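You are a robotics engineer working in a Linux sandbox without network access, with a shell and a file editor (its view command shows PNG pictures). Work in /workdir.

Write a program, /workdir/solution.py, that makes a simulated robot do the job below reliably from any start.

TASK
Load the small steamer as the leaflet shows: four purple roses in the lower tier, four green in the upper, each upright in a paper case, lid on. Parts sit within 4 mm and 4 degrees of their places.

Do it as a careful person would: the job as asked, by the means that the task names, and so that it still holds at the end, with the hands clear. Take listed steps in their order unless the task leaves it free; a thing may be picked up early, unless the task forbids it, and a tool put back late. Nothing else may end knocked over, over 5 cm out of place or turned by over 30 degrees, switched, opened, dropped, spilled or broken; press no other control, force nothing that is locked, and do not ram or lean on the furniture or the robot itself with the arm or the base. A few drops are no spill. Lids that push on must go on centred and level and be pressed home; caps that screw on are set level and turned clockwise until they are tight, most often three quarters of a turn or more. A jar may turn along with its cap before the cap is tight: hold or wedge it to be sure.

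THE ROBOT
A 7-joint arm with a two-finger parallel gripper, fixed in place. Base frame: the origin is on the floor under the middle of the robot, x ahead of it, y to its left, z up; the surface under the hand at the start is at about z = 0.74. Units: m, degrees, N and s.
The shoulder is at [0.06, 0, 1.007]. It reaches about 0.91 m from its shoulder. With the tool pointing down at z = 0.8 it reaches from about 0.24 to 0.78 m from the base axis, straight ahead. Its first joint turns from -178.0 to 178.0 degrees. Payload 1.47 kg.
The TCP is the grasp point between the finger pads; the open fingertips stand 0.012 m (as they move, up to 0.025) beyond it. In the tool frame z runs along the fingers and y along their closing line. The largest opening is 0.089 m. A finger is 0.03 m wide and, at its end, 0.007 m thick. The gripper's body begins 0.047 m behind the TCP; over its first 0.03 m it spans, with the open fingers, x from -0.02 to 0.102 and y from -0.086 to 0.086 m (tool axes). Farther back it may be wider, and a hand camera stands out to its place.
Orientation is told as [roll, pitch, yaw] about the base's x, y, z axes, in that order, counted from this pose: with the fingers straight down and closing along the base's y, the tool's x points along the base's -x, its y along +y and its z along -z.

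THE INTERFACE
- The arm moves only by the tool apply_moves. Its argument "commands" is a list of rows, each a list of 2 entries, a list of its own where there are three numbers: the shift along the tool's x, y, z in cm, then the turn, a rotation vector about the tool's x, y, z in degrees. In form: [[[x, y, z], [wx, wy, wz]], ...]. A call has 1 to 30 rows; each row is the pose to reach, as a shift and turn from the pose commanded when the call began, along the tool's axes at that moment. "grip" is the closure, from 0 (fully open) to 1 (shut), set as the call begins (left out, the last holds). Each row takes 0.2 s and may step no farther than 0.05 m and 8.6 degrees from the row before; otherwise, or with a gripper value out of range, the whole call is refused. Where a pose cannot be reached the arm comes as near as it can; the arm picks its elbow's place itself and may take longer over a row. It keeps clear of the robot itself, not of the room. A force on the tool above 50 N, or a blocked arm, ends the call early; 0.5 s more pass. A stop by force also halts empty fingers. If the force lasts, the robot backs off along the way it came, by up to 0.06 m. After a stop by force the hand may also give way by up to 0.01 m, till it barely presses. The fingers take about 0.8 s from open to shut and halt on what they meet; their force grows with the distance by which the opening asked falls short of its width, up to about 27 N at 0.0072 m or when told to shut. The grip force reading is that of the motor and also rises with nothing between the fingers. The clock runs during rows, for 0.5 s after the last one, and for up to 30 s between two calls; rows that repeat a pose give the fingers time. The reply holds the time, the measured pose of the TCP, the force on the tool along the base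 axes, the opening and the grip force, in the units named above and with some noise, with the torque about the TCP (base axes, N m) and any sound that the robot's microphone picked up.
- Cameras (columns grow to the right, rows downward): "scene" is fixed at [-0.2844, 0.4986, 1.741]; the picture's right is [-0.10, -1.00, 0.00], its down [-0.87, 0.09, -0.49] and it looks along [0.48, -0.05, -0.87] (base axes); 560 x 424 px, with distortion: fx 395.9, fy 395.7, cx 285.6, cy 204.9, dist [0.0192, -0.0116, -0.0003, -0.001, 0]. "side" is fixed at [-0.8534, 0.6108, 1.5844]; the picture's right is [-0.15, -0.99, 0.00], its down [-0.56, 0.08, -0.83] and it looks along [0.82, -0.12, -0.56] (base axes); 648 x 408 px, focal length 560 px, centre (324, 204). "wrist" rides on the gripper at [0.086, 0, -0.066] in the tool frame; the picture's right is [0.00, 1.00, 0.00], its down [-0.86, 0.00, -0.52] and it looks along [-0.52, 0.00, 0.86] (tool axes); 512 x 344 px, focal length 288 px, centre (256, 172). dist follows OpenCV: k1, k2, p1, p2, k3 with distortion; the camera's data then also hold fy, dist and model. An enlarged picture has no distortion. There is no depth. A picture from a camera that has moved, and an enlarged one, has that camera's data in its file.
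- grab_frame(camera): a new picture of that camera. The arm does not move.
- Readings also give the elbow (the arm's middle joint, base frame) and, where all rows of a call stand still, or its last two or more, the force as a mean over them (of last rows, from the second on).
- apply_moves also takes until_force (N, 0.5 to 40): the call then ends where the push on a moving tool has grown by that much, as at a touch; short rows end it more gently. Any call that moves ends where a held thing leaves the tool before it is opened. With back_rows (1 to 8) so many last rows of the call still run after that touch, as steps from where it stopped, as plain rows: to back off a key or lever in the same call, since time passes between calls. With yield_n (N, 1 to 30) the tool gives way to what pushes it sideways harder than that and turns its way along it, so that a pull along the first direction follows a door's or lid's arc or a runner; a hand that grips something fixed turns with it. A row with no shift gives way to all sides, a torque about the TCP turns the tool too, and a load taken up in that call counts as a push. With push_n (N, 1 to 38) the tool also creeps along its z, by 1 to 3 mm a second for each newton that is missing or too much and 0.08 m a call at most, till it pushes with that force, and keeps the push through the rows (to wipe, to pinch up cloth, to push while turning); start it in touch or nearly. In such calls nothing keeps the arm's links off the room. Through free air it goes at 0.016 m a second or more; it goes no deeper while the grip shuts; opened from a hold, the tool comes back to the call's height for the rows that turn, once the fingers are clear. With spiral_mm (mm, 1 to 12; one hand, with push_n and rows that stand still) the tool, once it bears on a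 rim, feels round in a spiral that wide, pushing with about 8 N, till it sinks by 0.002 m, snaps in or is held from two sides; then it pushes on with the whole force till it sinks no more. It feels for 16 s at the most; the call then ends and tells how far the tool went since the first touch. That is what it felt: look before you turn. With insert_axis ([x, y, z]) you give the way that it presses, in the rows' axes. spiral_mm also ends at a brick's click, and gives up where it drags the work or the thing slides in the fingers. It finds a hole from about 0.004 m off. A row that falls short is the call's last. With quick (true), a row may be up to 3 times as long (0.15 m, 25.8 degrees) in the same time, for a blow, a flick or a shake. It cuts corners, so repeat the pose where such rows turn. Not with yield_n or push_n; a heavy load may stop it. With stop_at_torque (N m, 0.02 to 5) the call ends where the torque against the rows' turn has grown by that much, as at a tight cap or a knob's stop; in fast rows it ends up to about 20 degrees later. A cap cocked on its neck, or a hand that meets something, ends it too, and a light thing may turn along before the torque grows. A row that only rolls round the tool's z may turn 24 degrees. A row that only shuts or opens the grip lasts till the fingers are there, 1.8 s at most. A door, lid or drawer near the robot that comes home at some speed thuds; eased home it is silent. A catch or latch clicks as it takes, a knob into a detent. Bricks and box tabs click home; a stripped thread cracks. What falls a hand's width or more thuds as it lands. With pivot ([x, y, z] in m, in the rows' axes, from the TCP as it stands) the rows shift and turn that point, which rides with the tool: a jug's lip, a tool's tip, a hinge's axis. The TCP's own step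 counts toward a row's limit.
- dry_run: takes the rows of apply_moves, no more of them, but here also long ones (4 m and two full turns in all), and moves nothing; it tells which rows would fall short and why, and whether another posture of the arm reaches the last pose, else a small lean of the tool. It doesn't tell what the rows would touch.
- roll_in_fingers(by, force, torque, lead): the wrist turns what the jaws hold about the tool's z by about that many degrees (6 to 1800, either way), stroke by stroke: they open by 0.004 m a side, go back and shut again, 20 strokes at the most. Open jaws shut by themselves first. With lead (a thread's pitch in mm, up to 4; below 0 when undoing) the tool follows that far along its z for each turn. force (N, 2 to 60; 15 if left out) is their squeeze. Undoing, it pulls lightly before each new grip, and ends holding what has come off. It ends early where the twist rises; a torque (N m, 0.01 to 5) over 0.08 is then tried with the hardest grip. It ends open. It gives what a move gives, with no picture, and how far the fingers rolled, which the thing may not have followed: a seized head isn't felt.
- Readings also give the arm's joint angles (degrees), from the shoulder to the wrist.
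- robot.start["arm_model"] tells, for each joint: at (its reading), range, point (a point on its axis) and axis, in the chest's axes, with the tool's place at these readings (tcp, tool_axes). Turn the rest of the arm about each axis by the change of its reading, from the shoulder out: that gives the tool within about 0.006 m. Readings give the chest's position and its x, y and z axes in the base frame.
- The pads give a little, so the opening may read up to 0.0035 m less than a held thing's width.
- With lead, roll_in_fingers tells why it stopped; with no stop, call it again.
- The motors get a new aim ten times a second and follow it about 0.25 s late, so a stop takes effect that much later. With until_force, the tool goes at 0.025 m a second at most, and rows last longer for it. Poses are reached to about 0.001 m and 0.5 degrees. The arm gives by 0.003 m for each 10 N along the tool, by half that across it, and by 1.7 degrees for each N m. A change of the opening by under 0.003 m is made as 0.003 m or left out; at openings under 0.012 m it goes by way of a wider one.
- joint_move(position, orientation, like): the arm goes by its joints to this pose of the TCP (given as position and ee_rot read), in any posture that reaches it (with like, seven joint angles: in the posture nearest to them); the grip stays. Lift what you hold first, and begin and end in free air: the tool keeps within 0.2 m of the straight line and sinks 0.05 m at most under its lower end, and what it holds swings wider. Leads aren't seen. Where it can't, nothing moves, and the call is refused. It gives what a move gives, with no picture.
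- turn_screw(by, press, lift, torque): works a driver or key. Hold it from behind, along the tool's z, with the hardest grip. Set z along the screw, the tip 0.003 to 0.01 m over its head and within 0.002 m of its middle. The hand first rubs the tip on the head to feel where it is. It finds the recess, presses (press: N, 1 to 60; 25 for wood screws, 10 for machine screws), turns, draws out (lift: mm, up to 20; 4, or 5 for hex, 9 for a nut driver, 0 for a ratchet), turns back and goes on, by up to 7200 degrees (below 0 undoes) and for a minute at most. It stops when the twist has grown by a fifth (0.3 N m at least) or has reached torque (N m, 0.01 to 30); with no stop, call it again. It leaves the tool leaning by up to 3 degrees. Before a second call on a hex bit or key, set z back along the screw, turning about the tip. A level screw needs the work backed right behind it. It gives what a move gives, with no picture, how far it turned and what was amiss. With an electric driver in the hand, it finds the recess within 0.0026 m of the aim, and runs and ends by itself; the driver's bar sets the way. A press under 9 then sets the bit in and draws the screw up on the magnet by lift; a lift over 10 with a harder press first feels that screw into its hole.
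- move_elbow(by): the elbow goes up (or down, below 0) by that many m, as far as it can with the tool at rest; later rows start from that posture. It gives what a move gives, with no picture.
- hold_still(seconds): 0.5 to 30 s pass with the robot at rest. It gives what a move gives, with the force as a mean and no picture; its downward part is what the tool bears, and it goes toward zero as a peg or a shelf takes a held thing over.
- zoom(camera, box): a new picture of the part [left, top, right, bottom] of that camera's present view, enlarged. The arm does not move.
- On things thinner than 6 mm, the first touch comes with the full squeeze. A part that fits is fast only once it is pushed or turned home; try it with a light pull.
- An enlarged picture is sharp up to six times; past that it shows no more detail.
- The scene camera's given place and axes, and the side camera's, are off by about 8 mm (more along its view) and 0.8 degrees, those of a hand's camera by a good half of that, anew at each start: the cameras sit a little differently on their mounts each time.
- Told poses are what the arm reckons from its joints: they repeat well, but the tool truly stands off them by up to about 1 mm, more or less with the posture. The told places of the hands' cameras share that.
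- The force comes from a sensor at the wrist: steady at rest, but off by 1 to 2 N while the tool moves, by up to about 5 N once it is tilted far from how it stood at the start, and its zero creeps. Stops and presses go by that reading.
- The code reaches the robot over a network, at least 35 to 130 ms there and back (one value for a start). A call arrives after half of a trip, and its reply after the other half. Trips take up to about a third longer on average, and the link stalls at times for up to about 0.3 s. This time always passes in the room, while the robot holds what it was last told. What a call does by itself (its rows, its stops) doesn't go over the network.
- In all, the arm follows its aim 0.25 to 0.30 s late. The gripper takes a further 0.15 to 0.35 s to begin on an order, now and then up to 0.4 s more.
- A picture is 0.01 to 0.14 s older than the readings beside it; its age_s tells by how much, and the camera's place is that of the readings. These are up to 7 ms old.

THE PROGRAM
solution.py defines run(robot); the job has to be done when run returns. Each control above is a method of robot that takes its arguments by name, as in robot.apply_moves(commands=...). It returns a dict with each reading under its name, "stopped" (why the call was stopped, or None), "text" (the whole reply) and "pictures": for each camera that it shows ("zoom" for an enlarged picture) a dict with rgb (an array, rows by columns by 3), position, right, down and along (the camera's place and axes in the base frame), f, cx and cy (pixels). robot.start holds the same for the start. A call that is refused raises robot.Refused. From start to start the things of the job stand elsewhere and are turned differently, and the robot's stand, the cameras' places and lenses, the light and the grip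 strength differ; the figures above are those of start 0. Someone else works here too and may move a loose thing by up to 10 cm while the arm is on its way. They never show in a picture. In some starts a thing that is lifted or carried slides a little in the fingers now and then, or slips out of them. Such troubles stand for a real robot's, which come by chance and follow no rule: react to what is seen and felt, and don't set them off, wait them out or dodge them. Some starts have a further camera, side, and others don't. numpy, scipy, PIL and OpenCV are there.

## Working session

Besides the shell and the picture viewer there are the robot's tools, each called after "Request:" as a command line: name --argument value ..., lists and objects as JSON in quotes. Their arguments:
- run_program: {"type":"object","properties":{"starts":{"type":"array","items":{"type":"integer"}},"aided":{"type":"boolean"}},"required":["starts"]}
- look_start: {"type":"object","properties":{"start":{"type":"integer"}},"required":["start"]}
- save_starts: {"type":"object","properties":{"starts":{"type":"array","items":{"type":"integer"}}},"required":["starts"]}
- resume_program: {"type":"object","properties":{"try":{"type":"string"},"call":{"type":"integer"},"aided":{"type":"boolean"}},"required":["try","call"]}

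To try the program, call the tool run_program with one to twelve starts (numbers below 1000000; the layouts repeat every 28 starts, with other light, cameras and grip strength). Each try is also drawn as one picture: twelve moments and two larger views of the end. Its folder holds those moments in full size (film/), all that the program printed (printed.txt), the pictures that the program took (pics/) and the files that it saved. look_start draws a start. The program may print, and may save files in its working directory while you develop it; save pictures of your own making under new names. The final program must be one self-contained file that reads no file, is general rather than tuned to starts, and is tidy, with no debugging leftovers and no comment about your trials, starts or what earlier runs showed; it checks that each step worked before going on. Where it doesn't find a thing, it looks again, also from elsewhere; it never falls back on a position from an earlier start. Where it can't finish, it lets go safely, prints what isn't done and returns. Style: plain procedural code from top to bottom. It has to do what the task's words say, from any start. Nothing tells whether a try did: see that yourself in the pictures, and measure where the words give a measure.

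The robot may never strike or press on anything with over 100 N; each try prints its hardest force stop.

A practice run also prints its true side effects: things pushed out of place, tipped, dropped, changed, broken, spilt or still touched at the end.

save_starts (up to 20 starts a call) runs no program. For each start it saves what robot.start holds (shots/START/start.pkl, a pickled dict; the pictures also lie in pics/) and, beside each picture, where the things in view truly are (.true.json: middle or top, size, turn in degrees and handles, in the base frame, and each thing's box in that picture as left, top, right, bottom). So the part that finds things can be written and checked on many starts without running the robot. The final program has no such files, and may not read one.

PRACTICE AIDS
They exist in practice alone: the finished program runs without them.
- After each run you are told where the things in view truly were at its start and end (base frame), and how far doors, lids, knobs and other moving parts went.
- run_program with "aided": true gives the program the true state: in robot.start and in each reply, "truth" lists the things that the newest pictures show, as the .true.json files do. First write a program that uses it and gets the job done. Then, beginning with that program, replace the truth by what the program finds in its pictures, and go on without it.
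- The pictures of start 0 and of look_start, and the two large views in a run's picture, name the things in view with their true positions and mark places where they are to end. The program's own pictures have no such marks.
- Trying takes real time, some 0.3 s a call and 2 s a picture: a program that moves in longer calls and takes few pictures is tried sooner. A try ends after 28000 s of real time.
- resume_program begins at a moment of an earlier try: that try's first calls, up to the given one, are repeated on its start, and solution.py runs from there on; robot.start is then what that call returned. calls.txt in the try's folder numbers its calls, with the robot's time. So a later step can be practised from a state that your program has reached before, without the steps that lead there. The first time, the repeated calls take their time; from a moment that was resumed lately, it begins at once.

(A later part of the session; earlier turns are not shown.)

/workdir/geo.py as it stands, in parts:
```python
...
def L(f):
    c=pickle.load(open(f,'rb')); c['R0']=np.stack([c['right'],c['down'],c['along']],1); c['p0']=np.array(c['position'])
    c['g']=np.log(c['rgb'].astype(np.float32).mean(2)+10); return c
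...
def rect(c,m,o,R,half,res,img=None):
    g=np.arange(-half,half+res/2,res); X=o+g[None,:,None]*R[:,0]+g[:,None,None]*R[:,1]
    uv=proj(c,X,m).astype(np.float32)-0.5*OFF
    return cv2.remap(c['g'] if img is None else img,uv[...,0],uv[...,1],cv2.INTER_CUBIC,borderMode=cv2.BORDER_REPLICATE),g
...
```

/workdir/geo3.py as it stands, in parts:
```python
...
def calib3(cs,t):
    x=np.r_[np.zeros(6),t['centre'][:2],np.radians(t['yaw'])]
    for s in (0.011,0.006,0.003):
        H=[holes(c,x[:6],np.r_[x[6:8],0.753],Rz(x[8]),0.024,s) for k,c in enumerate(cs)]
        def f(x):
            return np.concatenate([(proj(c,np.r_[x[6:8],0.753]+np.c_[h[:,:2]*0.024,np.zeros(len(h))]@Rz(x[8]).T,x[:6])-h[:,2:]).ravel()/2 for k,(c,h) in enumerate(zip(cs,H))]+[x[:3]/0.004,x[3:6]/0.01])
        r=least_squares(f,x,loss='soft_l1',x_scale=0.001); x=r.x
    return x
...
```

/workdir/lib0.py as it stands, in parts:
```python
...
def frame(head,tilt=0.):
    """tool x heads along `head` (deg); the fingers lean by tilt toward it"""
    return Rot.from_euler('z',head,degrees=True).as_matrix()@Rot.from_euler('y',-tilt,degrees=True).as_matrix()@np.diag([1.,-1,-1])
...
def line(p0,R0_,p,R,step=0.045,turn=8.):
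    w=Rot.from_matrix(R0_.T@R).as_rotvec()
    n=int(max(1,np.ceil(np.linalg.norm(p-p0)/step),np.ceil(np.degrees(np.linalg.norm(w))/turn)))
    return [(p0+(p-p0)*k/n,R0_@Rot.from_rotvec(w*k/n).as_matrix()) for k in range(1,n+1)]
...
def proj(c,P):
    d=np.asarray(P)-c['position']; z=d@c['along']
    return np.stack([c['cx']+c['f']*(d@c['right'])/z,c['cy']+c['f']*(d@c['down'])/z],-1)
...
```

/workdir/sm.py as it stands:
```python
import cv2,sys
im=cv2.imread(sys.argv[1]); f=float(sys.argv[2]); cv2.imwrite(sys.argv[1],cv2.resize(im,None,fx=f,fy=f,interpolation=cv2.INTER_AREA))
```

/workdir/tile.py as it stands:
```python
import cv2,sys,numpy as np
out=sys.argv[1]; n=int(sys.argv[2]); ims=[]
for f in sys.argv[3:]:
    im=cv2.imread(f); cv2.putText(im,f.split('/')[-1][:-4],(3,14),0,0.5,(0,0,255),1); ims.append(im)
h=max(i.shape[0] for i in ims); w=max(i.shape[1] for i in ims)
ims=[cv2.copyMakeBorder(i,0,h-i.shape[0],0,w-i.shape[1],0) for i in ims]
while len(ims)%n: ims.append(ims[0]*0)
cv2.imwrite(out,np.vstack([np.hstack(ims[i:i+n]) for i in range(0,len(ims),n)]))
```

Request:
run_program --starts '[23,3]' --aided true

```text
start 23: the program ran to its end; ended at 191 s after 172 calls; force stops 0; side effects: none; picture: runs/013_start23/film.png
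truly, at the start (base frame, m): small steamer pan middle [0.66, 0.065, 0.77], turned -93.0 degrees; small steamer tier middle [0.631, 0.324, 0.776], turned 92.0 degrees; paper case middle [0.476, 0.236, 0.748], turned -85.0 degrees; purple dough rose middle [0.4, -0.124, 0.758], turned -9.0 degrees; paper case middle [0.35, 0.304, 0.748], turned -106.0 degrees; purple dough rose middle [0.361, -0.222, 0.758], turned -95.0 degrees; paper case middle [0.674, 0.498, 0.748], turned 130.0 degrees; purple dough rose middle [0.601, -0.49, 0.758], turned -11.0 degrees; paper case middle [0.447, 0.362, 0.748], turned -161.0 degrees; purple dough rose middle [0.489, -0.172, 0.758], turned -1.0 degrees; small steamer tier middle [0.633, -0.189, 0.776], turned -87.0 degrees; paper case middle [0.357, 0.216, 0.748], turned -147.0 degrees; green dough rose middle [0.494, -0.308, 0.758], turned -65.0 degrees; paper case middle [0.429, 0.476, 0.748], turned -18.0 degrees; green dough rose middle [0.633, -0.407, 0.758], turned 35.0 degrees; paper case middle [0.329, 0.413, 0.748], turned -147.0 degrees
truly, at the end (base frame, m): small steamer pan middle [0.653, 0.07, 0.77], turned -93.0 degrees; small steamer tier middle [0.631, 0.324, 0.776], turned 92.0 degrees; paper case middle [0.476, 0.236, 0.748], turned -85.0 degrees; purple dough rose middle [0.4, -0.124, 0.758], turned -9.0 degrees; paper case middle [0.35, 0.304, 0.748], turned -106.0 degrees; purple dough rose middle [0.361, -0.222, 0.758], turned -95.0 degrees; paper case middle [0.674, 0.498, 0.748], turned 130.0 degrees; purple dough rose middle [0.601, -0.49, 0.758], turned -11.0 degrees; paper case middle [0.447, 0.362, 0.748], turned -161.0 degrees; purple dough rose middle [0.489, -0.172, 0.758], turned -1.0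 degrees; small steamer tier middle [0.66, 0.07, 0.831], turned -93.0 degrees; paper case middle [0.357, 0.216, 0.748], turned -147.0 degrees; green dough rose middle [0.494, -0.308, 0.758], turned -65.0 degrees; paper case middle [0.429, 0.476, 0.748], turned -18.0 degrees; green dough rose middle [0.633, -0.407, 0.758], turned 35.0 degrees; paper case middle [0.329, 0.413, 0.748], turned -147.0 degrees
nest 2 0 0 gap 0.0029 dz 4.6 [-0.2, 0.2, -3.6] tier [0.662, 0.066, 0.825] -93.0 0 [0.789, 0.861] pan [0.661, 0.065] -93.0
nest -2.5 0 0 gap 0.0029 dz 4.0 [0.6, 0.3, -3.1] tier [0.659, 0.065, 0.825] -93.0 0 [0.789, 0.861] pan [0.66, 0.065] -93.0
nest 0 2.5 0 gap 0.0029 dz 7.1 [-0.2, 0.1, -3.2] tier [0.658, 0.065, 0.825] -93.0 0 [0.789, 0.861] pan [0.658, 0.065] -93.0
nest 3 3 0 gap 0.0029 dz 10.0 [-0.1, 0.3, -3.3] tier [0.658, 0.065, 0.825] -93.0 0 [0.789, 0.861] pan [0.658, 0.065] -93.0
nest -3 -3 0 gap 0.0029 dz 4.4 [-0.6, -0.9, -2.9] tier [0.656, 0.067, 0.825] -93.0 0 [0.789, 0.861] pan [0.656, 0.065] -93.0
nest 4 0 0 gap 0.0029 dz 6.7 [-0.1, 0.5, -1.6] tier [0.661, 0.065, 0.831] -93.0 4 [0.789, 0.873] pan [0.655, 0.065] -93.0
nest 0 -4 0 gap 0.0032 dz 12.1 [-0.7, -0.5, -2.0] tier [0.655, 0.071, 0.825] -93.0 0 [0.789, 0.861] pan [0.655, 0.07] -93.0
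nest 0 0 2.5 gap 0.0029 dz 6.7 [-0.3, 0.3, -1.2] tier [0.654, 0.071, 0.831] -92.0 4 [0.789, 0.872] pan [0.653, 0.07] -93.0
SHORT [ 1.  -0.1  4.6] [-0.2  0.3  0.1] [ 9.400e+00  1.330e+01 -1.000e+00  1.158e+02 -1.000e-01  5.030e+01
  1.015e+02] chest axes: [[1.0, 0.0, 0.0001], [0.0, 1.0, 0.0], [-0.0001, 0.0, 1.0]]
SHORT [0.9 0.4 4.4] [-0.3 -0.2 -0.1] [  9.7  13.3  -1.1 116.   -0.6  50.  102. ] chest axes: [[1.0, 0.0, 0.0002], [0.0, 1.0, 0.0], [-0.0002, 0.0, 1.0]]
nest -5 0 0 gap 0.0032 dz 22.1 [1.2, 0.1, -0.1] tier [0.648, 0.07, 0.831] -92.0 4 [0.789, 0.873] pan [0.653, 0.07] -93.0
nest 6 0 0 gap 0.0029 dz 8.1 [0.0, 0.2, -1.5] tier [0.66, 0.07, 0.831] -93.0 4 [0.789, 0.873] pan [0.653, 0.07] -93.0

start 3: the program ran to its end; ended at 189 s after 169 calls; force stops 0; side effects: none; picture: runs/013_start3/film.png
truly, at the start (base frame, m): small steamer pan middle [0.733, 0.076, 0.77], turned -95.0 degrees; small steamer tier middle [0.728, 0.337, 0.776], turned -97.0 degrees; paper case middle [0.575, 0.231, 0.748], turned -22.0 degrees; purple dough rose middle [0.43, -0.108, 0.758], turned -103.0 degrees; paper case middle [0.453, 0.577, 0.748], turned 17.0 degrees; purple dough rose middle [0.565, -0.115, 0.758], turned -10.0 degrees; paper case middle [0.62, 0.647, 0.748], turned 85.0 degrees; purple dough rose middle [0.49, -0.453, 0.758], turned -96.0 degrees; paper case middle [0.579, 0.366, 0.748], turned 111.0 degrees; purple dough rose middle [0.443, -0.233, 0.758], turned 64.0 degrees; small steamer tier middle [0.715, -0.24, 0.776], turned -89.0 degrees; paper case middle [0.485, 0.209, 0.748], turned 85.0 degrees; green dough rose middle [0.546, -0.231, 0.758], turned -73.0 degrees; paper case middle [0.449, 0.302, 0.748], turned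 57.0 degrees; green dough rose middle [0.515, -0.314, 0.758], turned 47.0 degrees; paper case middle [0.453, 0.395, 0.748], turned -70.0 degrees
truly, at the end (base frame, m): small steamer pan middle [0.731, 0.08, 0.77], turned -96.0 degrees; small steamer tier middle [0.737, 0.08, 0.831], turned -96.0 degrees; paper case middle [0.575, 0.231, 0.748], turned -22.0 degrees; purple dough rose middle [0.43, -0.108, 0.758], turned -103.0 degrees; paper case middle [0.453, 0.577, 0.748], turned 17.0 degrees; purple dough rose middle [0.565, -0.115, 0.758], turned -10.0 degrees; paper case middle [0.62, 0.647, 0.748], turned 85.0 degrees; purple dough rose middle [0.49, -0.453, 0.758], turned -96.0 degrees; paper case middle [0.579, 0.366, 0.748], turned 111.0 degrees; purple dough rose middle [0.443, -0.233, 0.758], turned 64.0 degrees; small steamer tier middle [0.694, -0.242, 0.776], turned -89.0 degrees; paper case middle [0.485, 0.209, 0.748], turned 85.0 degrees; green dough rose middle [0.546, -0.231, 0.758], turned -73.0 degrees; paper case middle [0.449, 0.302, 0.748], turned 57.0 degrees; green dough rose middle [0.515, -0.314, 0.758], turned 47.0 degrees; paper case middle [0.453, 0.395, 0.748], turned -70.0 degrees
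nest 2 0 0 gap 0.0 dz -2.9 [-0.1, 0.5, 0.1] tier [0.728, 0.337, 0.776] -97.0 0 [0.74, 0.812] pan [0.733, 0.076] -95.0
nest -2.5 0 0 gap 0.0027 dz 10.4 [-0.1, 0.5, -1.6] tier [0.736, 0.114, 0.832] -94.0 5 [0.787, 0.878] pan [0.733, 0.076] -95.0
nest 0 2.5 0 gap 0.0032 dz 16.2 [-0.3, 0.0, -2.6] tier [0.734, 0.075, 0.825] -95.0 0 [0.789, 0.861] pan [0.733, 0.076] -95.0
nest 3 3 0 gap 0.0027 dz 5.9 [-0.4, 0.8, -2.7] tier [0.734, 0.076, 0.825] -95.0 0 [0.789, 0.861] pan [0.734, 0.076] -95.0
nest -3 -3 0 gap 0.0027 dz 5.5 [-0.1, -0.1, -2.9] tier [0.732, 0.076, 0.825] -96.0 0 [0.789, 0.861] pan [0.733, 0.076] -95.0
nest 4 0 0 gap 0.0032 dz 13.3 [-0.4, -0.4, -1.2] tier [0.739, 0.076, 0.831] -95.0 4 [0.789, 0.873] pan [0.731, 0.076] -96.0
nest 0 -4 0 gap 0.0032 dz 11.7 [-0.9, -0.1, -1.8] tier [0.732, 0.081, 0.825] -96.0 0 [0.789, 0.861] pan [0.732, 0.08] -96.0
nest 0 0 2.5 gap 0.0027 dz 8.5 [-0.7, 0.2, -1.3] tier [0.733, 0.081, 0.831] -95.0 4 [0.789, 0.872] pan [0.731, 0.08] -96.0
SHORT [ 0.7 -0.6  4.4] [0.3 0.2 0.4] [ 13.7  27.4  -6.1  95.4   3.5  56.5 102. ] chest axes: [[1.0, 0.0, 0.0], [0.0, 1.0, 0.0], [0.0, 0.0, 1.0]]
SHORT [ 0.9 -0.6  4.3] [ 0.1 -0.1 -0. ] [ 13.7  27.5  -6.1  95.4   3.5  56.5 102. ] chest axes: [[1.0, 0.0, 0.0003], [0.0, 1.0, 0.0001], [-0.0003, -0.0001, 1.0]]
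nest -5 0 0 gap 0.0032 dz 21.6 [-0.1, 0.5, -2.1] tier [0.725, 0.08, 0.831] -96.0 4 [0.789, 0.873] pan [0.731, 0.08] -96.0
nest 6 0 0 gap 0.0027 dz 7.5 [-0.2, 0.2, -1.4] tier [0.737, 0.08, 0.831] -96.0 4 [0.789, 0.873] pan [0.731, 0.08] -96.0
```

```bash
cd /workdir; ls shots/0/pics; for k in $(seq 0 27); do cp shots/$k/pics/*wrist.png v/w$k.png; done; python tile.py v/a.png 6 $(for k in $(seq 0 27); do echo v/w$k.png; done); python sm.py v/a.png 0.6
```

```text
000_scene.json
000_scene.png
000_scene.true.json
000_side.json
000_side.png
000_side.true.json
000_wrist.json
000_wrist.png
000_wrist.true.json
```

View /workdir/v/a.png

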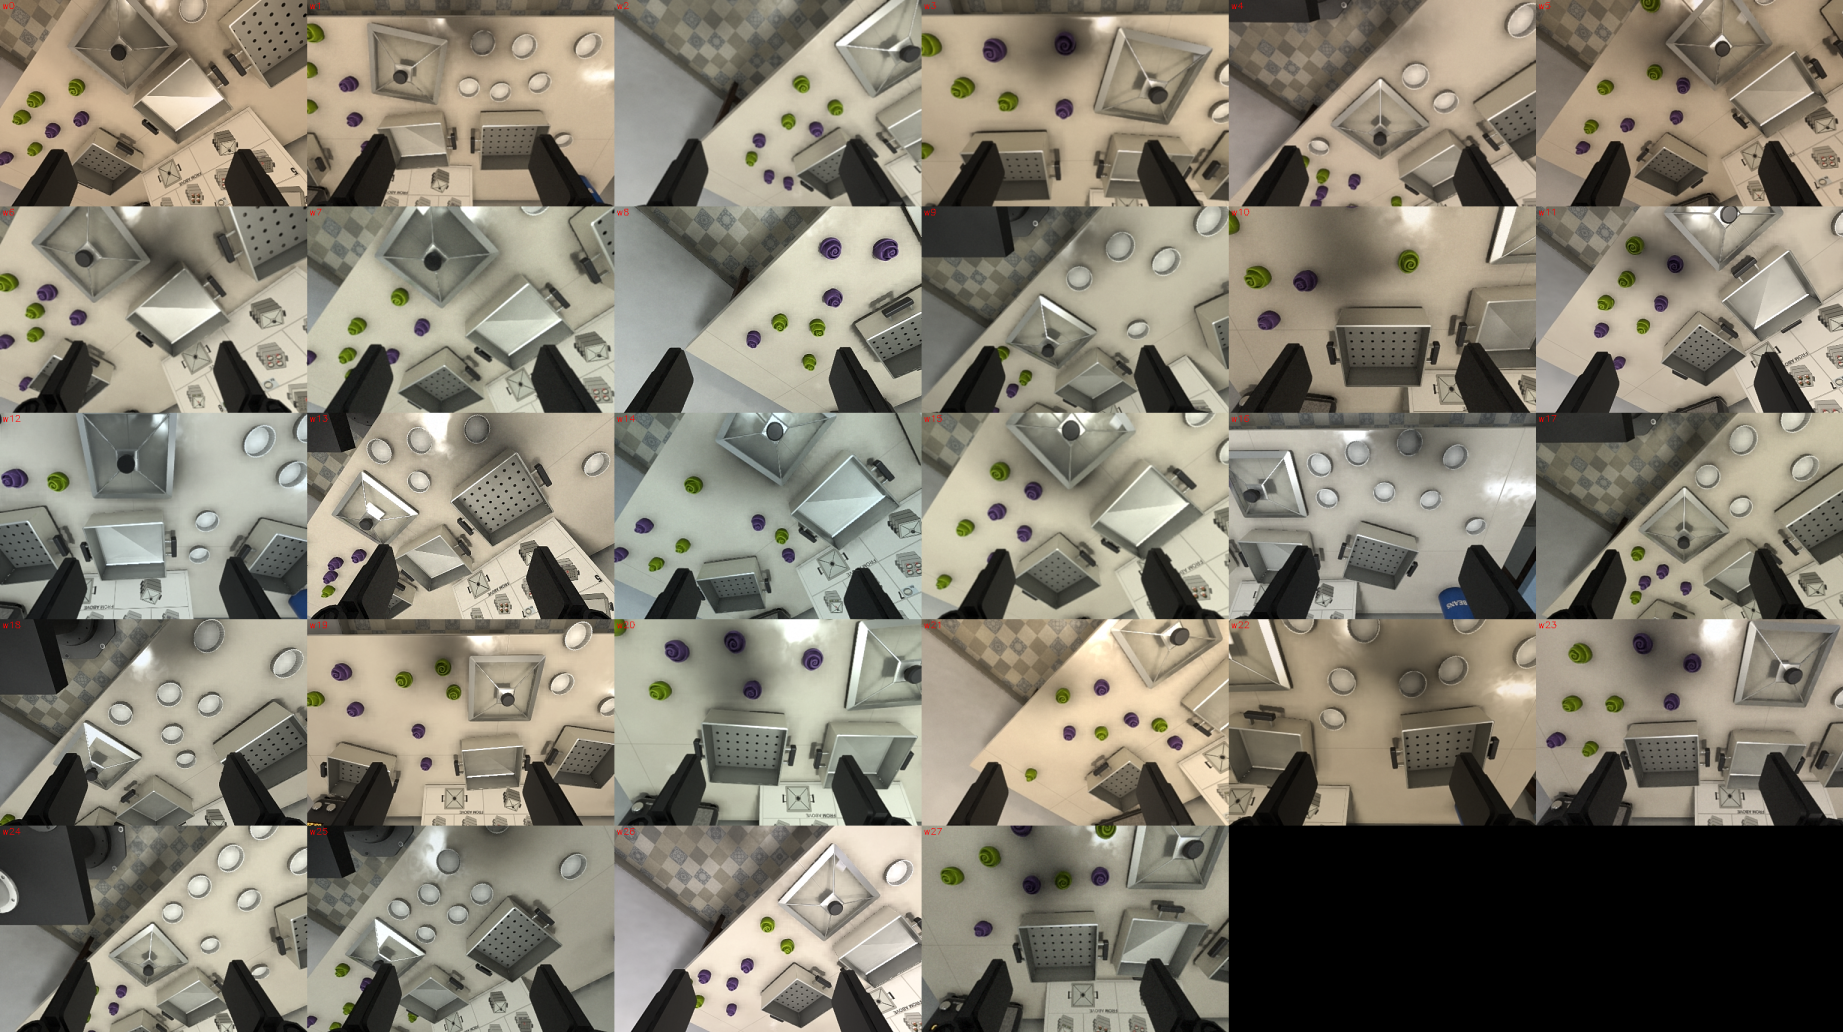

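```bash
cd /workdir; cat > crops.py <<'E'
from geo3 import *
import sys
rows=[]
for d in sorted(glob.glob('runs/009*')):
    cs=[L(f) for f in sorted(glob.glob(d+'/T?.pkl'))]
    t=min([t for t in cs[0]['truth'] if 'tier' in t['name']],key=lambda t:np.linalg.norm(np.array(t['centre'])-cs[0]['tp']))
    m=calib3(cs,t)[:6]; pickle.dump(m,open(d+'/m.pk','wb'))
    row=[]
    for f in sorted(glob.glob(d+'/s*.pkl')):
        c=L(f)
        for t in c['truth']:
            if 'case' in t['name']:
                P=np.r_[t['centre'][:2],0.7545]; uv=proj(c,P,m)
                if 20<uv[0]<490 and 20<uv[1]<240:
                    im,_=rect(c,m,P,np.eye(3),0.04,0.001,c['rgb']); row.append(im[:,:,::-1])
    row=(row+[row[0]*0]*20)[:20]; rows.append(np.hstack(row))
cv2.imwrite('v/a.png',np.vstack(rows))
E
python crops.py; python tile.py v/b.png 4 runs/006_start3/*.png 2>/dev/null; ls runs/006_start3 runs/005_start3 runs/011_start3
```

```text
runs/005_start3:
L0.pkl
L0.png
L1.pkl
L1.png
L2.pkl
L2.png
L3.pkl
L3.png
L4.pkl
L4.png
L5.pkl
L5.png
L6.pkl
L6.png
L7.pkl
L7.png
a0.pkl
a0.png
c0.pkl
c0.png
c1.pkl
c1.png
c2.pkl
c2.png
c3.pkl
c3.png
c4.pkl
c4.png
c5.pkl
c5.png
c6.pkl
c6.png
c7.pkl
c7.png
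calls.txt
cz4.pkl
cz4.png
cz5.pkl
cz5.png
cz6.pkl
cz6.png
cz7.pkl
cz7.png
film
film.png
pics
printed.txt
solution.py

runs/006_start3:
calls.txt
case0.046.pkl
case0.046.png
case0.05.pkl
case0.05.png
case0.052.pkl
case0.052.png
casew0.046.pkl
casew0.046.png
casew0.05.pkl
casew0.05.png
casew0.052.pkl
casew0.052.png
film
film.png
pics
printed.txt
rose0.039.pkl
rose0.039.png
rose0.04.pkl
rose0.04.png
rose0.041.pkl
rose0.041.png
rosew0.039.pkl
rosew0.039.png
rosew0.04.pkl
rosew0.04.png
rosew0.041.pkl
rosew0.041.png
solution.py

runs/011_start3:
calls.txt
d0.pkl
d0.png
d1.pkl
d1.png
d2.pkl
d2.png
d3.pkl
d3.png
d4.pkl
d4.png
f0.pkl
f0.png
f1.pkl
f1.png
film
film.png
pics
printed.txt
solution.py
```

View /workdir/v/a.png

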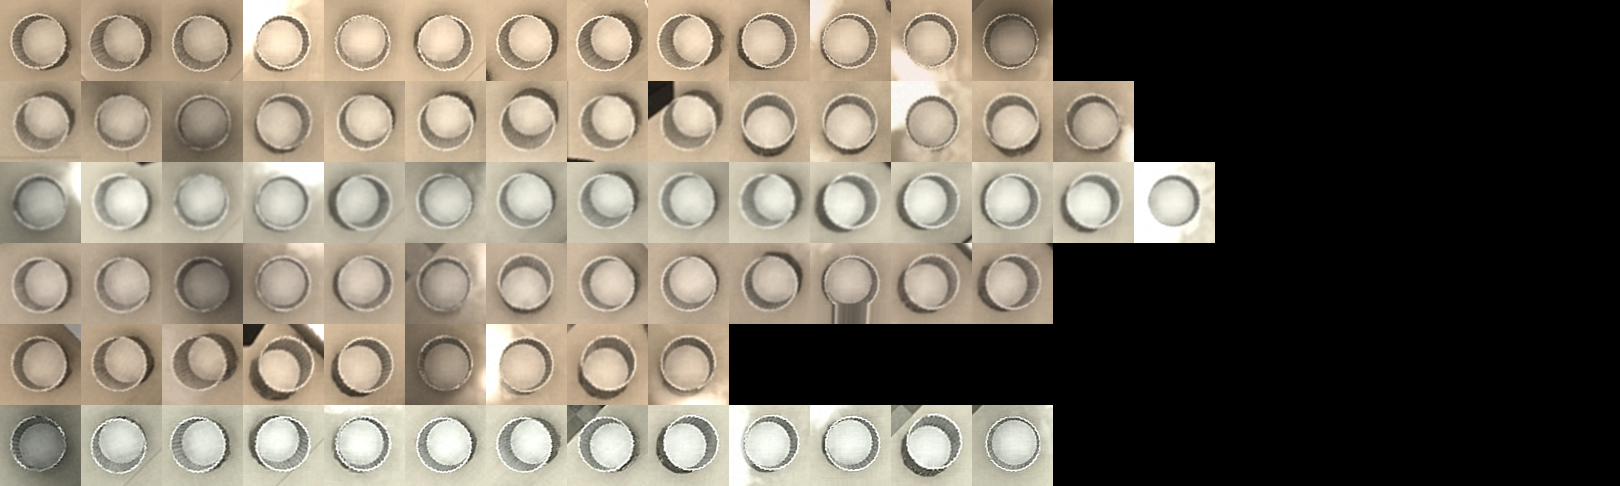

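```bash
cd /workdir; python tile.py v/a.png 4 runs/005_start3/c{0,1,2,3}.png runs/006_start3/{case0.052,rose0.04}.png runs/011_start3/{d2,f0}.png runs/012_start13/n{0,2}.png runs/008_start3/S0.png runs/007_start3/D0.png; python sm.py v/a.png 0.85
```

```text
(no output)
```

View /workdir/v/a.png

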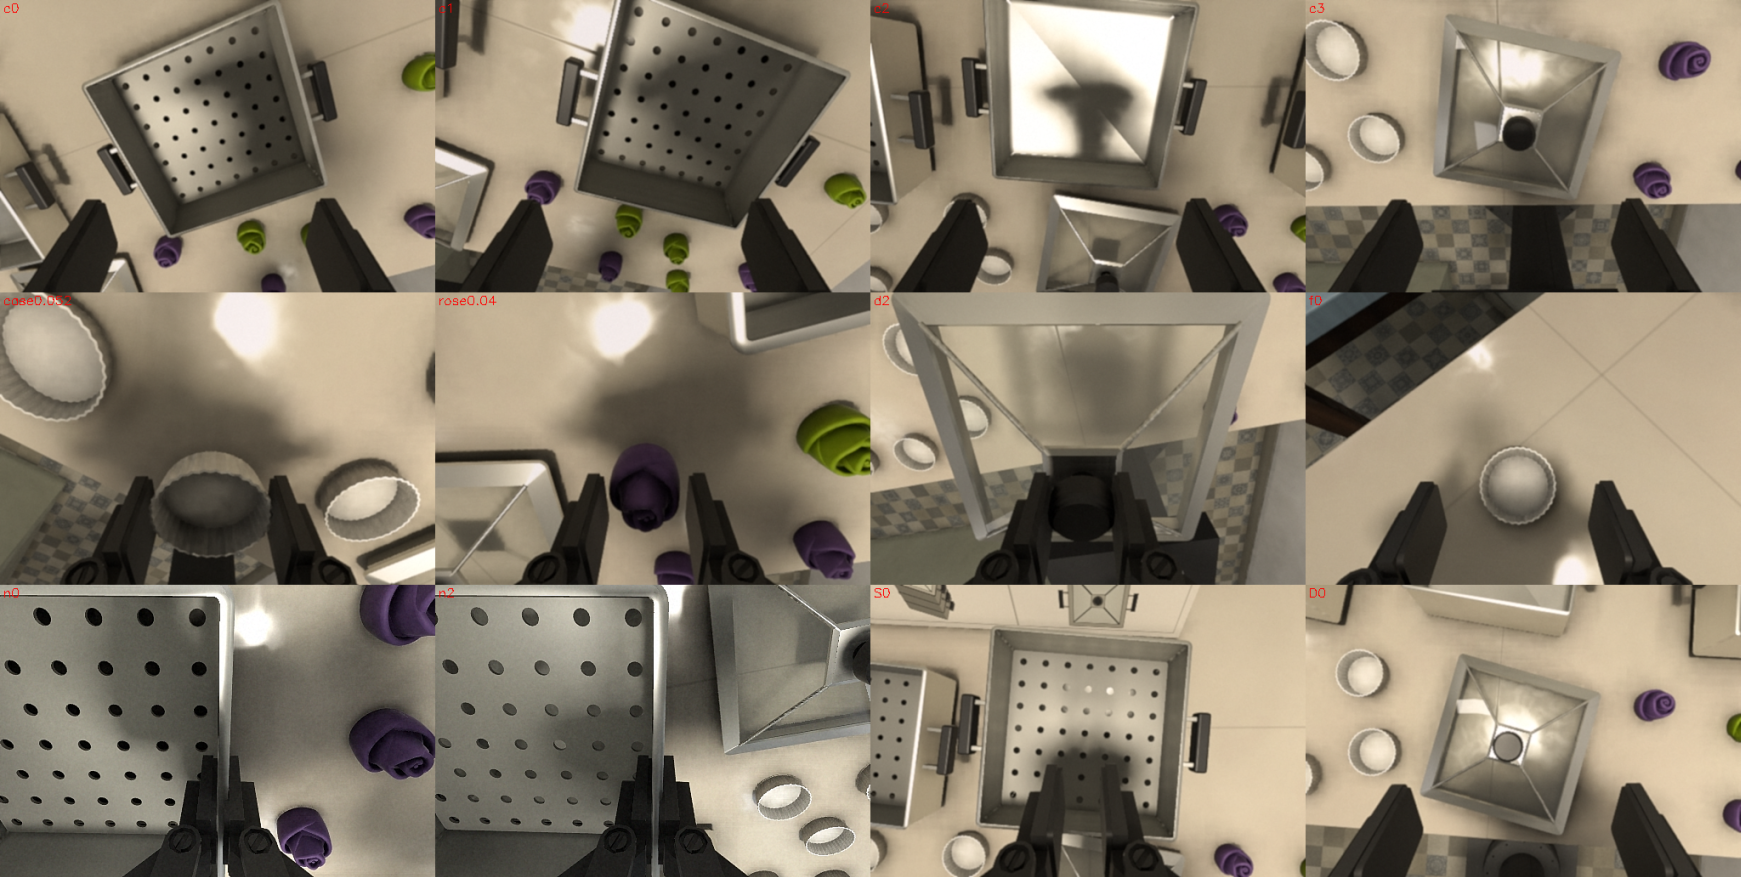

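```bash
mkdir -p /workdir/src; cd /workdir; cat > src/a_head.py <<'E'
"""Load the small steamer: tier, cases, purple roses, tier, cases, green roses, lid.

Everything is found with the wrist camera. Poses are 4 x 4 matrices in the base frame; the pose of a
thing has its origin under its middle and, for the steamer's parts, its x along the handles' line.
"""
from itertools import product
from types import SimpleNamespace

import cv2
import numpy as np
from scipy.ndimage import map_coordinates, maximum_filter
from scipy.optimize import least_squares
from scipy.spatial.transform import Rotation

TABLE = 0.74
SHOULDER = np.array([0.06, 0.0, 1.007])
UP = np.array([0.0, 0.0, 1.0])

# Sizes of the things, m.
HEIGHT = {"pan": 0.060, "tier": 0.072, "lid": 0.071, "case": 0.017, "purple": 0.036, "green": 0.036}
WIDTH = {"case": 0.054, "purple": 0.042, "green": 0.042}
WALL_IN, WALL_OUT = 0.0825, 0.0857
NESTING = 0.011
FLOOR = 0.013
HOLES = np.array([[0.024 * i, 0.024 * j, FLOOR] for i, j in product(range(-3, 4), repeat=2)])
SLOT = 0.0398
RIM_RADIUS, RIM_HEIGHT = 0.0257, 0.0145

state = SimpleNamespace()


# ---------------------------------------------------------------- geometry

def pose(position, yaw=0.0):
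    matrix = np.eye(4)
    cos, sin = np.cos(np.radians(yaw)), np.sin(np.radians(yaw))
    matrix[:2, :2] = [[cos, -sin], [sin, cos]]
    matrix[:3, 3] = position
    return matrix


def turn(degrees):
    """The pose that turns by a rotation vector."""
    matrix = np.eye(4)
    matrix[:3, :3] = Rotation.from_rotvec(degrees, degrees=True).as_matrix()
    return matrix


def shifted(matrix, by):
    return pose(by) @ matrix


def between(first, second):
    """The second pose as seen from the first."""
    return np.linalg.inv(first) @ second


def carry_points(matrix, points):
    return np.asarray(points) @ matrix[:3, :3].T + matrix[:3, 3]


def yaw_of(matrix):
    return np.degrees(np.arctan2(matrix[1, 0] - matrix[0, 1], matrix[0, 0] + matrix[1, 1]))


def slant_of(matrix):
    return np.degrees(np.arccos(min(1.0, abs(matrix[2, 2]))))


def apart(first, second):
    """The level distance between two poses."""
    return np.linalg.norm(first[:2, 3] - second[:2, 3])


def wrap(angle, period=360):
    return (angle + period / 2) % period - period / 2


def bearing(point):
    return np.degrees(np.arctan2(point[1], point[0] - SHOULDER[0]))


def radius(point):
    return np.linalg.norm(point[:2] - SHOULDER[:2])


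def polar(angle, distance, z):
    angle = np.radians(angle)
    return np.array([SHOULDER[0] + distance * np.cos(angle), distance * np.sin(angle), z])


def hand_pose(position, heading, tilt=0.0):
    """The camera's side of the hand points along heading, and the fingers lean that way by tilt."""
    return pose(position, heading) @ turn([0, -tilt, 0]) @ np.diag([1.0, -1, -1, 1])


def fingertip(gap):
    """How far the fingertips stand beyond the TCP."""
    return np.sqrt(0.055 ** 2 - (gap / 2 - 0.009) ** 2) - 0.030


def finger_boxes(gap):
    """The fingers as boxes (x, y and z ranges) in the tool frame."""
    tip = fingertip(gap)
    parts = [(0.015, 0.007, 0, 0.012), (0.015, 0.013, 0.012, 0.042),
             (0.016, 0.018, 0.042, 0.07), (0.007, 0.032, 0.054, 0.08)]
    return [((-half, half), (side * gap / 2, side * (gap / 2 + thick)), (tip - start, tip - end))
            for half, thick, start, end in parts for side in (1, -1)]

E
cat > src/b_see.py <<'E'

# ---------------------------------------------------------------- pictures

def make_view(picture, tool, gap):
    camera = pose(picture["position"])
    camera[:3, :3] = np.transpose([picture["right"], picture["down"], picture["along"]])
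    colour = np.log(np.asarray(picture["rgb"], np.float32) + 8)
    view = {"camera": camera, "f": picture["f"], "centre": np.array([picture["cx"], picture["cy"]]) - 0.5,
            "colour": colour, "grey": colour.mean(2), "tool": tool}
    free = np.ones(colour.shape[:2], np.uint8)
    for box in finger_boxes(gap):
        corners = project(view, carry_points(tool, list(product(*box))))
        cv2.fillConvexPoly(free, cv2.convexHull(corners.astype(np.int32)), 0)
    view["free"] = cv2.erode(free, np.ones((9, 9), np.uint8)).astype(np.float32)
    return view


def eye(view):
    return (view["camera"] @ state.mount)[:3, 3]


def project(view, points):
    local = carry_points(np.linalg.inv(view["camera"] @ state.mount), points)
    return view["centre"] + view["f"] * local[..., :2] / np.maximum(local[..., 2:], 1e-3)


def aim_point(view, z):
    """Where the camera's axis meets the level z."""
    camera = view["camera"] @ state.mount
    return camera[:3, 3] + camera[:3, 2] * (z - camera[2, 3]) / camera[2, 2]


def sample(image, pixels):
    return map_coordinates(image, [pixels[..., 1], pixels[..., 0]], order=1)


def flatten(view, image, plane, half, step):
    """The image as it would look on the xy plane of a pose, with that pose's origin in the middle."""
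    count = round(half / step)
    local = between(view["camera"] @ state.mount, plane @ pose([-count * step, -count * step, 0]))
    lens = np.array([[view["f"], 0, view["centre"][0]], [0, view["f"], view["centre"][1]], [0, 0, 1]])
    mapping = lens @ (local[:3, [0, 1, 3]] * [step, step, 1])
    border = cv2.BORDER_CONSTANT if image is view["free"] else cv2.BORDER_REPLICATE
    return cv2.warpPerspective(image, mapping, (2 * count + 1,) * 2,
                               flags=cv2.INTER_LINEAR | cv2.WARP_INVERSE_MAP, borderMode=border)


def peaks(score, step, spacing, least, most):
    """The best local maxima of a flattened score map, as (score, [x, y, 0]) about its middle."""
    size = round(spacing / step) | 1
    rows, columns = np.nonzero((score >= cv2.dilate(score, np.ones((size, size), np.uint8))) & (score > least))
    middle = len(score) // 2
    return [(score[rows[k], columns[k]], np.array([columns[k] - middle, rows[k] - middle, 0]) * step)
            for k in np.argsort(-score[rows, columns])[:most]]


def summit(score):
    """The place (column, row) of a map's highest inner point, to a fraction of a pixel, about its middle."""
    row, column = np.array(np.unravel_index(score[1:-1, 1:-1].argmax(), np.array(score.shape) - 2)) + 1
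    place = []
    for index, (before, at, after) in ((column, score[row, column - 1:column + 2]),
                                       (row, score[row - 1:row + 2, column])):
        bend = max(2 * at - before - after, 1e-9)
        place.append(index + np.clip((after - before) / 2 / bend, -1, 1) - len(score) // 2)
    return np.array(place), score[row, column]


def strongest(found, spacing):
    """Of detections that lie closer together than spacing, keep the best."""
    kept = []
    for thing in sorted(found, key=lambda thing: -thing["score"]):
        if all(apart(thing["pose"], other["pose"]) > spacing for other in kept):
            kept.append(thing)
    return kept


# ---------------------------------------------------------------- cases and roses

def disc(view, plane, grid, height, size):
    """How far inside a disc, which stands at a height over the plane, the plane's points appear."""
    camera = between(plane, pose(eye(view)))[:3, 3]
    scale = camera[2] / (camera[2] - height)
    middle = camera[:2] * (1 - scale)
    return size * scale - np.hypot(grid - middle[0], grid[:, None] - middle[1])


def match_round(view, kind, guess, search):
    """Match a drawing of an upright case or rose near a guessed pose."""
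    level = RIM_HEIGHT
    plane = guess @ pose([0, 0, level])
    step = max(0.0005, np.linalg.norm(eye(view) - plane[:3, 3]) / view["f"] * 0.7)
    grid = np.arange(-round(0.04 / step), round(0.04 / step) + 1) * step
    if kind == "case":
        image = view["grey"]
        discs = [disc(view, plane, grid, z - level, r)
                 for z, r in zip(np.linspace(CP[0], level, 5), np.linspace(CP[1], RIM_RADIUS, 5))]
        outline = np.max(discs, 0)
        drawing = -1.0 * (outline > 0) + CP[2] * ((discs[0] > 0) & (discs[-1] > 0))
        drawing[abs(discs[-1]) < CP[3]] = CP[4]
    else:
        image = hue_map(view, kind)
        outline = np.max([disc(view, plane, grid, z - level, r) for z, r in RP], 0)
        drawing = np.clip(outline / step + 0.5, 0, 1)
    drawing = cv2.GaussianBlur(drawing.astype(np.float32), (0, 0), 1.0)
    half = grid[-1] + round(search / step) * step
    seen = flatten(view, view["free"], plane, grid[-1], step) > 0.99
    mask = (outline > -0.005) & seen
    if mask.sum() < 0.6 * (outline > -0.005).sum():
        return {"kind": kind, "pose": guess, "score": 0.0}
    scores = cv2.matchTemplate(flatten(view, image, plane, half, step), drawing, cv2.TM_CCOEFF_NORMED,
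                               mask=mask.astype(np.float32))
    offset, score = summit(np.nan_to_num(scores, posinf=0, neginf=0))
    return {"kind": kind, "pose": guess @ pose([*(offset * step), 0]), "score": score}


CP = [0.001, 0.022, 1.2, 0.0008, 0.6]
RP = [(0.0, 0.018), (0.005, 0.018), (0.01, 0.018), (0.015, 0.017), (0.02, 0.015), (0.025, 0.012), (0.03, 0.009), (0.035, 0.005)]


def hue_map(view, kind):
    """From 0 to 1, how well each pixel has the colour of that kind of rose."""
    if kind not in view:
        red, green, blue = np.moveaxis(cv2.GaussianBlur(view["colour"], (0, 0), 0.7) - state.white, 2, 0)
        if kind == "purple":
            strength = np.minimum(blue - green - 0.15, 2 * (red - green)) / 0.2
        else:
            strength = np.minimum(green - blue - 0.35, 4 * (green - red)) / 0.4
        view[kind] = np.clip(strength, 0, 1) * view["free"]
    return view[kind]


def ring_map(view, plane, half, step):
    """How well the edges round each point of the plane form a circle as large as a case."""
    grey = cv2.GaussianBlur(flatten(view, view["grey"], plane, half, step), (0, 0), 0.7)
    slope = cv2.Sobel(grey, -1, 1, 0) / 8 + 1j * cv2.Sobel(grey, -1, 0, 1) / 8
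    doubled = slope ** 2 / (abs(slope) ** 2 + 0.02 ** 2) * flatten(view, view["free"], plane, half, step)
    grid = np.arange(-round(0.03 / step), round(0.03 / step) + 1) * step
    spot = grid + 1j * grid[:, None]
    ring = abs(abs(spot) - 0.024) < 0.0045
    kernel = ring * np.exp(2j * np.angle(spot)) / ring.sum()
    return sum(cv2.filter2D(part(doubled).astype(np.float32), -1, part(kernel)) for part in (np.real, np.imag))


def find_round(view, kind, z=TABLE):
    """All cases, or roses of one colour, that stand on the level z."""
    step, half = 0.002, 0.4
    plane = pose(aim_point(view, z + RIM_HEIGHT))
    if kind == "case":
        score = ring_map(view, plane, half, step)
    else:
        score = cv2.GaussianBlur(flatten(view, hue_map(view, kind), plane, half, step), (0, 0), 0.012 / step)
        score *= flatten(view, view["free"], plane, half, step)
    found = []
    for first, spot in peaks(score, step, 0.05, 0.12, 14):
        thing = match_round(view, kind, plane @ pose(spot - UP * RIM_HEIGHT), 0.01)
        found.append(dict(match_round(view, kind, thing["pose"], 0.004), first=first))
    return strongest([thing for thing in found if thing["score"] > 0.2], 0.03)

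E
cat > dev.py <<'E'
import glob,pickle,json,sys,time,numpy as np,cv2
src=''.join(open(f).read() for f in sorted(glob.glob('/workdir/src/*.py')))
exec(compile(src,'sol','exec'),globals())
np.set_printoptions(precision=2,suppress=True,linewidth=200)
def setm(m):
    state.mount=pose(m[:3])@turn(np.degrees(m[3:6]))
def V(f):
    c=pickle.load(open(f,'rb')); T=pose(c['tp']); T[:3,:3]=c['tR']
    v=make_view(c,T,c['gap']); v['truth']=c['truth']; v['rgb']=c['rgb']; v['name']=f; return v
def white(vs):
    state.white=np.median(np.concatenate([v['colour'][v['grey']>np.median(v['grey'])][::20] for v in vs]),0)
def alltruth(vs):
    d={}
    for v in vs:
        for t in v['truth'] or []: d[(t['name'],*np.round(t['centre'],2))]=t
    return list(d.values())
KN={'case':'case','purple':'purple','green':'green','tier':'tier','pan':'pan'}
def old():
    for d in sorted(glob.glob('runs/009*')):
        setm(pickle.load(open(d+'/m.pk','rb'))); vs=[V(f) for f in sorted(glob.glob(d+'/s*.pkl'))]; white(vs); yield d,vs
E
cat > t1.py <<'E'
from dev import *
for d,vs in old():
    T=alltruth(vs)
    for kind in ('case','purple','green'):
        ts=np.array([t['centre'][:2] for t in T if kind in t['name']]); good=[];bad=[]; t0=time.time()
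        for v in vs:
            for th in find_round(v,kind):
                e=th['pose'][:2,3]-ts; k=np.linalg.norm(e,axis=1).argmin()
                if np.linalg.norm(e[k])<0.015: good.append([k,*(e[k]*1000),th['score'],th['first']])
                else: bad.append((round(float(th['score']),2),round(float(th['first']),2),*[round(float(x),2) for x in th['pose'][:2,3]]))
        g=np.array(good); print(d[-7:],kind,len(set(g[:,0])),len(ts),'n',len(g),'rms',np.sqrt((g[:,1:3]**2).mean(0)),'score',np.percentile(g[:,3],[0,10,50]),'first',g[:,4].min().round(2),'bad',sorted(bad)[::-1][:6],round(time.time()-t0,1))
E
python t1.py
```

```text
_start0 case 7 7 n 18 rms [2.33 1.59] score [0.58 0.61 0.69] first 0.55 bad [(0.66, 0.58, -0.06, 0.63), (0.59, 0.7, -0.06, 0.63), (0.59, 0.3, 0.35, 0.49), (0.49, 0.44, 0.29, 0.37), (0.48, 0.38, -0.19, 0.87), (0.47, 0.41, 0.27, 0.58)] 0.6
_start0 purple 4 4 n 12 rms [1.84 2.22] score [0.92 0.93 0.96] first 0.53 bad [] 0.1
_start0 green 2 2 n 5 rms [2.97 1.95] score [0.93 0.94 0.96] first 0.72 bad [(0.97, 0.8, 0.5, 0.05), (0.96, 0.81, 0.51, 0.05), (0.95, 0.71, 0.5, 0.05), (0.95, 0.7, 0.63, 0.05), (0.93, 0.65, 0.63, 0.05), (0.34, 0.23, 0.77, 0.65)] 0.1
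_start1 case 7 7 n 20 rms [1.12 1.8 ] score [0.38 0.6  0.67] first 0.55 bad [(0.81, 0.63, 0.39, 0.38), (0.64, 0.63, 0.4, 0.38), (0.58, 0.46, 0.4, 0.38), (0.51, 0.32, 0.25, -0.08), (0.49, 0.38, 0.24, 0.07), (0.49, 0.35, 0.67, 0.14)] 0.6
_start1 purple 4 4 n 11 rms [1.94 2.38] score [0.94 0.95 0.97] first 0.65 bad [] 0.1
_start1 green 2 2 n 5 rms [0.68 1.8 ] score [0.9  0.92 0.95] first 0.6 bad [(0.98, 0.7, 0.56, -0.32), (0.98, 0.69, 0.56, -0.32), (0.98, 0.69, 0.41, -0.56), (0.97, 0.7, 0.56, -0.32), (0.95, 0.85, 0.41, -0.56), (0.3, 0.17, 0.99, -0.11)] 0.1
_start2 case 7 7 n 24 rms [1.86 2.16] score [0.55 0.64 0.7 ] first 0.52 bad [(0.84, 0.67, 0.12, 0.7), (0.72, 0.67, 0.11, 0.7), (0.55, 0.35, -0.0, 0.96), (0.53, 0.31, 0.07, 0.55), (0.49, 0.44, 0.44, 0.29), (0.47, 0.32, -0.02, 0.48)] 0.6
_start2 purple 4 4 n 8 rms [1.08 1.47] score [0.93 0.94 0.97] first 0.61 bad [] 0.1
_start2 green 2 2 n 7 rms [2.65 1.92] score [0.94 0.96 0.98] first 0.66 bad [(0.97, 0.64, 0.75, 0.0), (0.97, 0.64, 0.61, 0.11), (0.96, 0.75, 0.75, -0.0), (0.96, 0.71, 0.61, 0.11), (0.96, 0.67, 0.61, 0.11)] 0.1
_start4 case 7 7 n 22 rms [1.64 1.63] score [0.49 0.61 0.7 ] first 0.43 bad [(0.87, 0.65, 0.06, 0.56), (0.73, 0.72, 0.06, 0.56), (0.53, 0.39, 0.44, 0.52), (0.51, 0.42, 0.53, 0.42), (0.49, 0.36, 0.43, 0.52), (0.49, 0.34, 0.12, 0.28)] 0.6
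_start4 purple 4 4 n 11 rms [1.72 2.29] score [0.91 0.93 0.98] first 0.59 bad [] 0.1
_start4 green 2 2 n 6 rms [1.99 2.5 ] score [0.95 0.95 0.97] first 0.64 bad [(0.98, 0.71, 0.58, 0.17), (0.98, 0.65, 0.77, 0.0), (0.97, 0.76, 0.58, 0.17), (0.97, 0.74, 0.77, 0.0), (0.96, 0.69, 0.58, 0.17)] 0.1
_start5 case 7 7 n 18 rms [1.98 2.01] score [0.38 0.58 0.7 ] first 0.48 bad [(0.82, 0.63, -0.0, 0.54), (0.59, 0.33, 0.53, -0.16), (0.55, 0.26, 0.51, -0.24), (0.52, 0.6, -0.0, 0.54), (0.51, 0.33, 0.62, 0.05), (0.5, 0.43, 0.11, 0.89)] 0.6
_start5 purple 4 4 n 13 rms [3.16 3.2 ] score [0.67 0.96 0.97] first 0.63 bad [] 0.1
_start5 green 2 2 n 4 rms [2.48 2.93] score [0.94 0.94 0.96] first 0.74 bad [(0.98, 0.71, 0.66, -0.13), (0.98, 0.7, 0.66, -0.13), (0.97, 0.8, 0.54, -0.05), (0.97, 0.74, 0.53, -0.05), (0.96, 0.69, 0.67, -0.13), (0.95, 0.67, 0.53, -0.05)] 0.1
_start8 case 7 7 n 18 rms [3.33 2.74] score [0.56 0.58 0.63] first 0.59 bad [(0.63, 0.66, -0.04, 0.67), (0.61, 0.7, -0.05, 0.67), (0.51, 0.28, -0.11, 0.87), (0.48, 0.34, 0.45, 0.36), (0.45, 0.43, 0.45, 0.31), (0.45, 0.34, 0.69, 0.49)] 0.6
_start8 purple 4 4 n 14 rms [3.1 3. ] score [0.93 0.94 0.96] first 0.69 bad [] 0.1
_start8 green 2 2 n 5 rms [3.11 4.28] score [0.91 0.93 0.95] first 0.71 bad [(0.95, 0.73, 0.83, 0.11), (0.92, 0.76, 0.69, 0.02), (0.91, 0.76, 0.83, 0.11), (0.91, 0.58, 0.69, 0.02)] 0.1
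```

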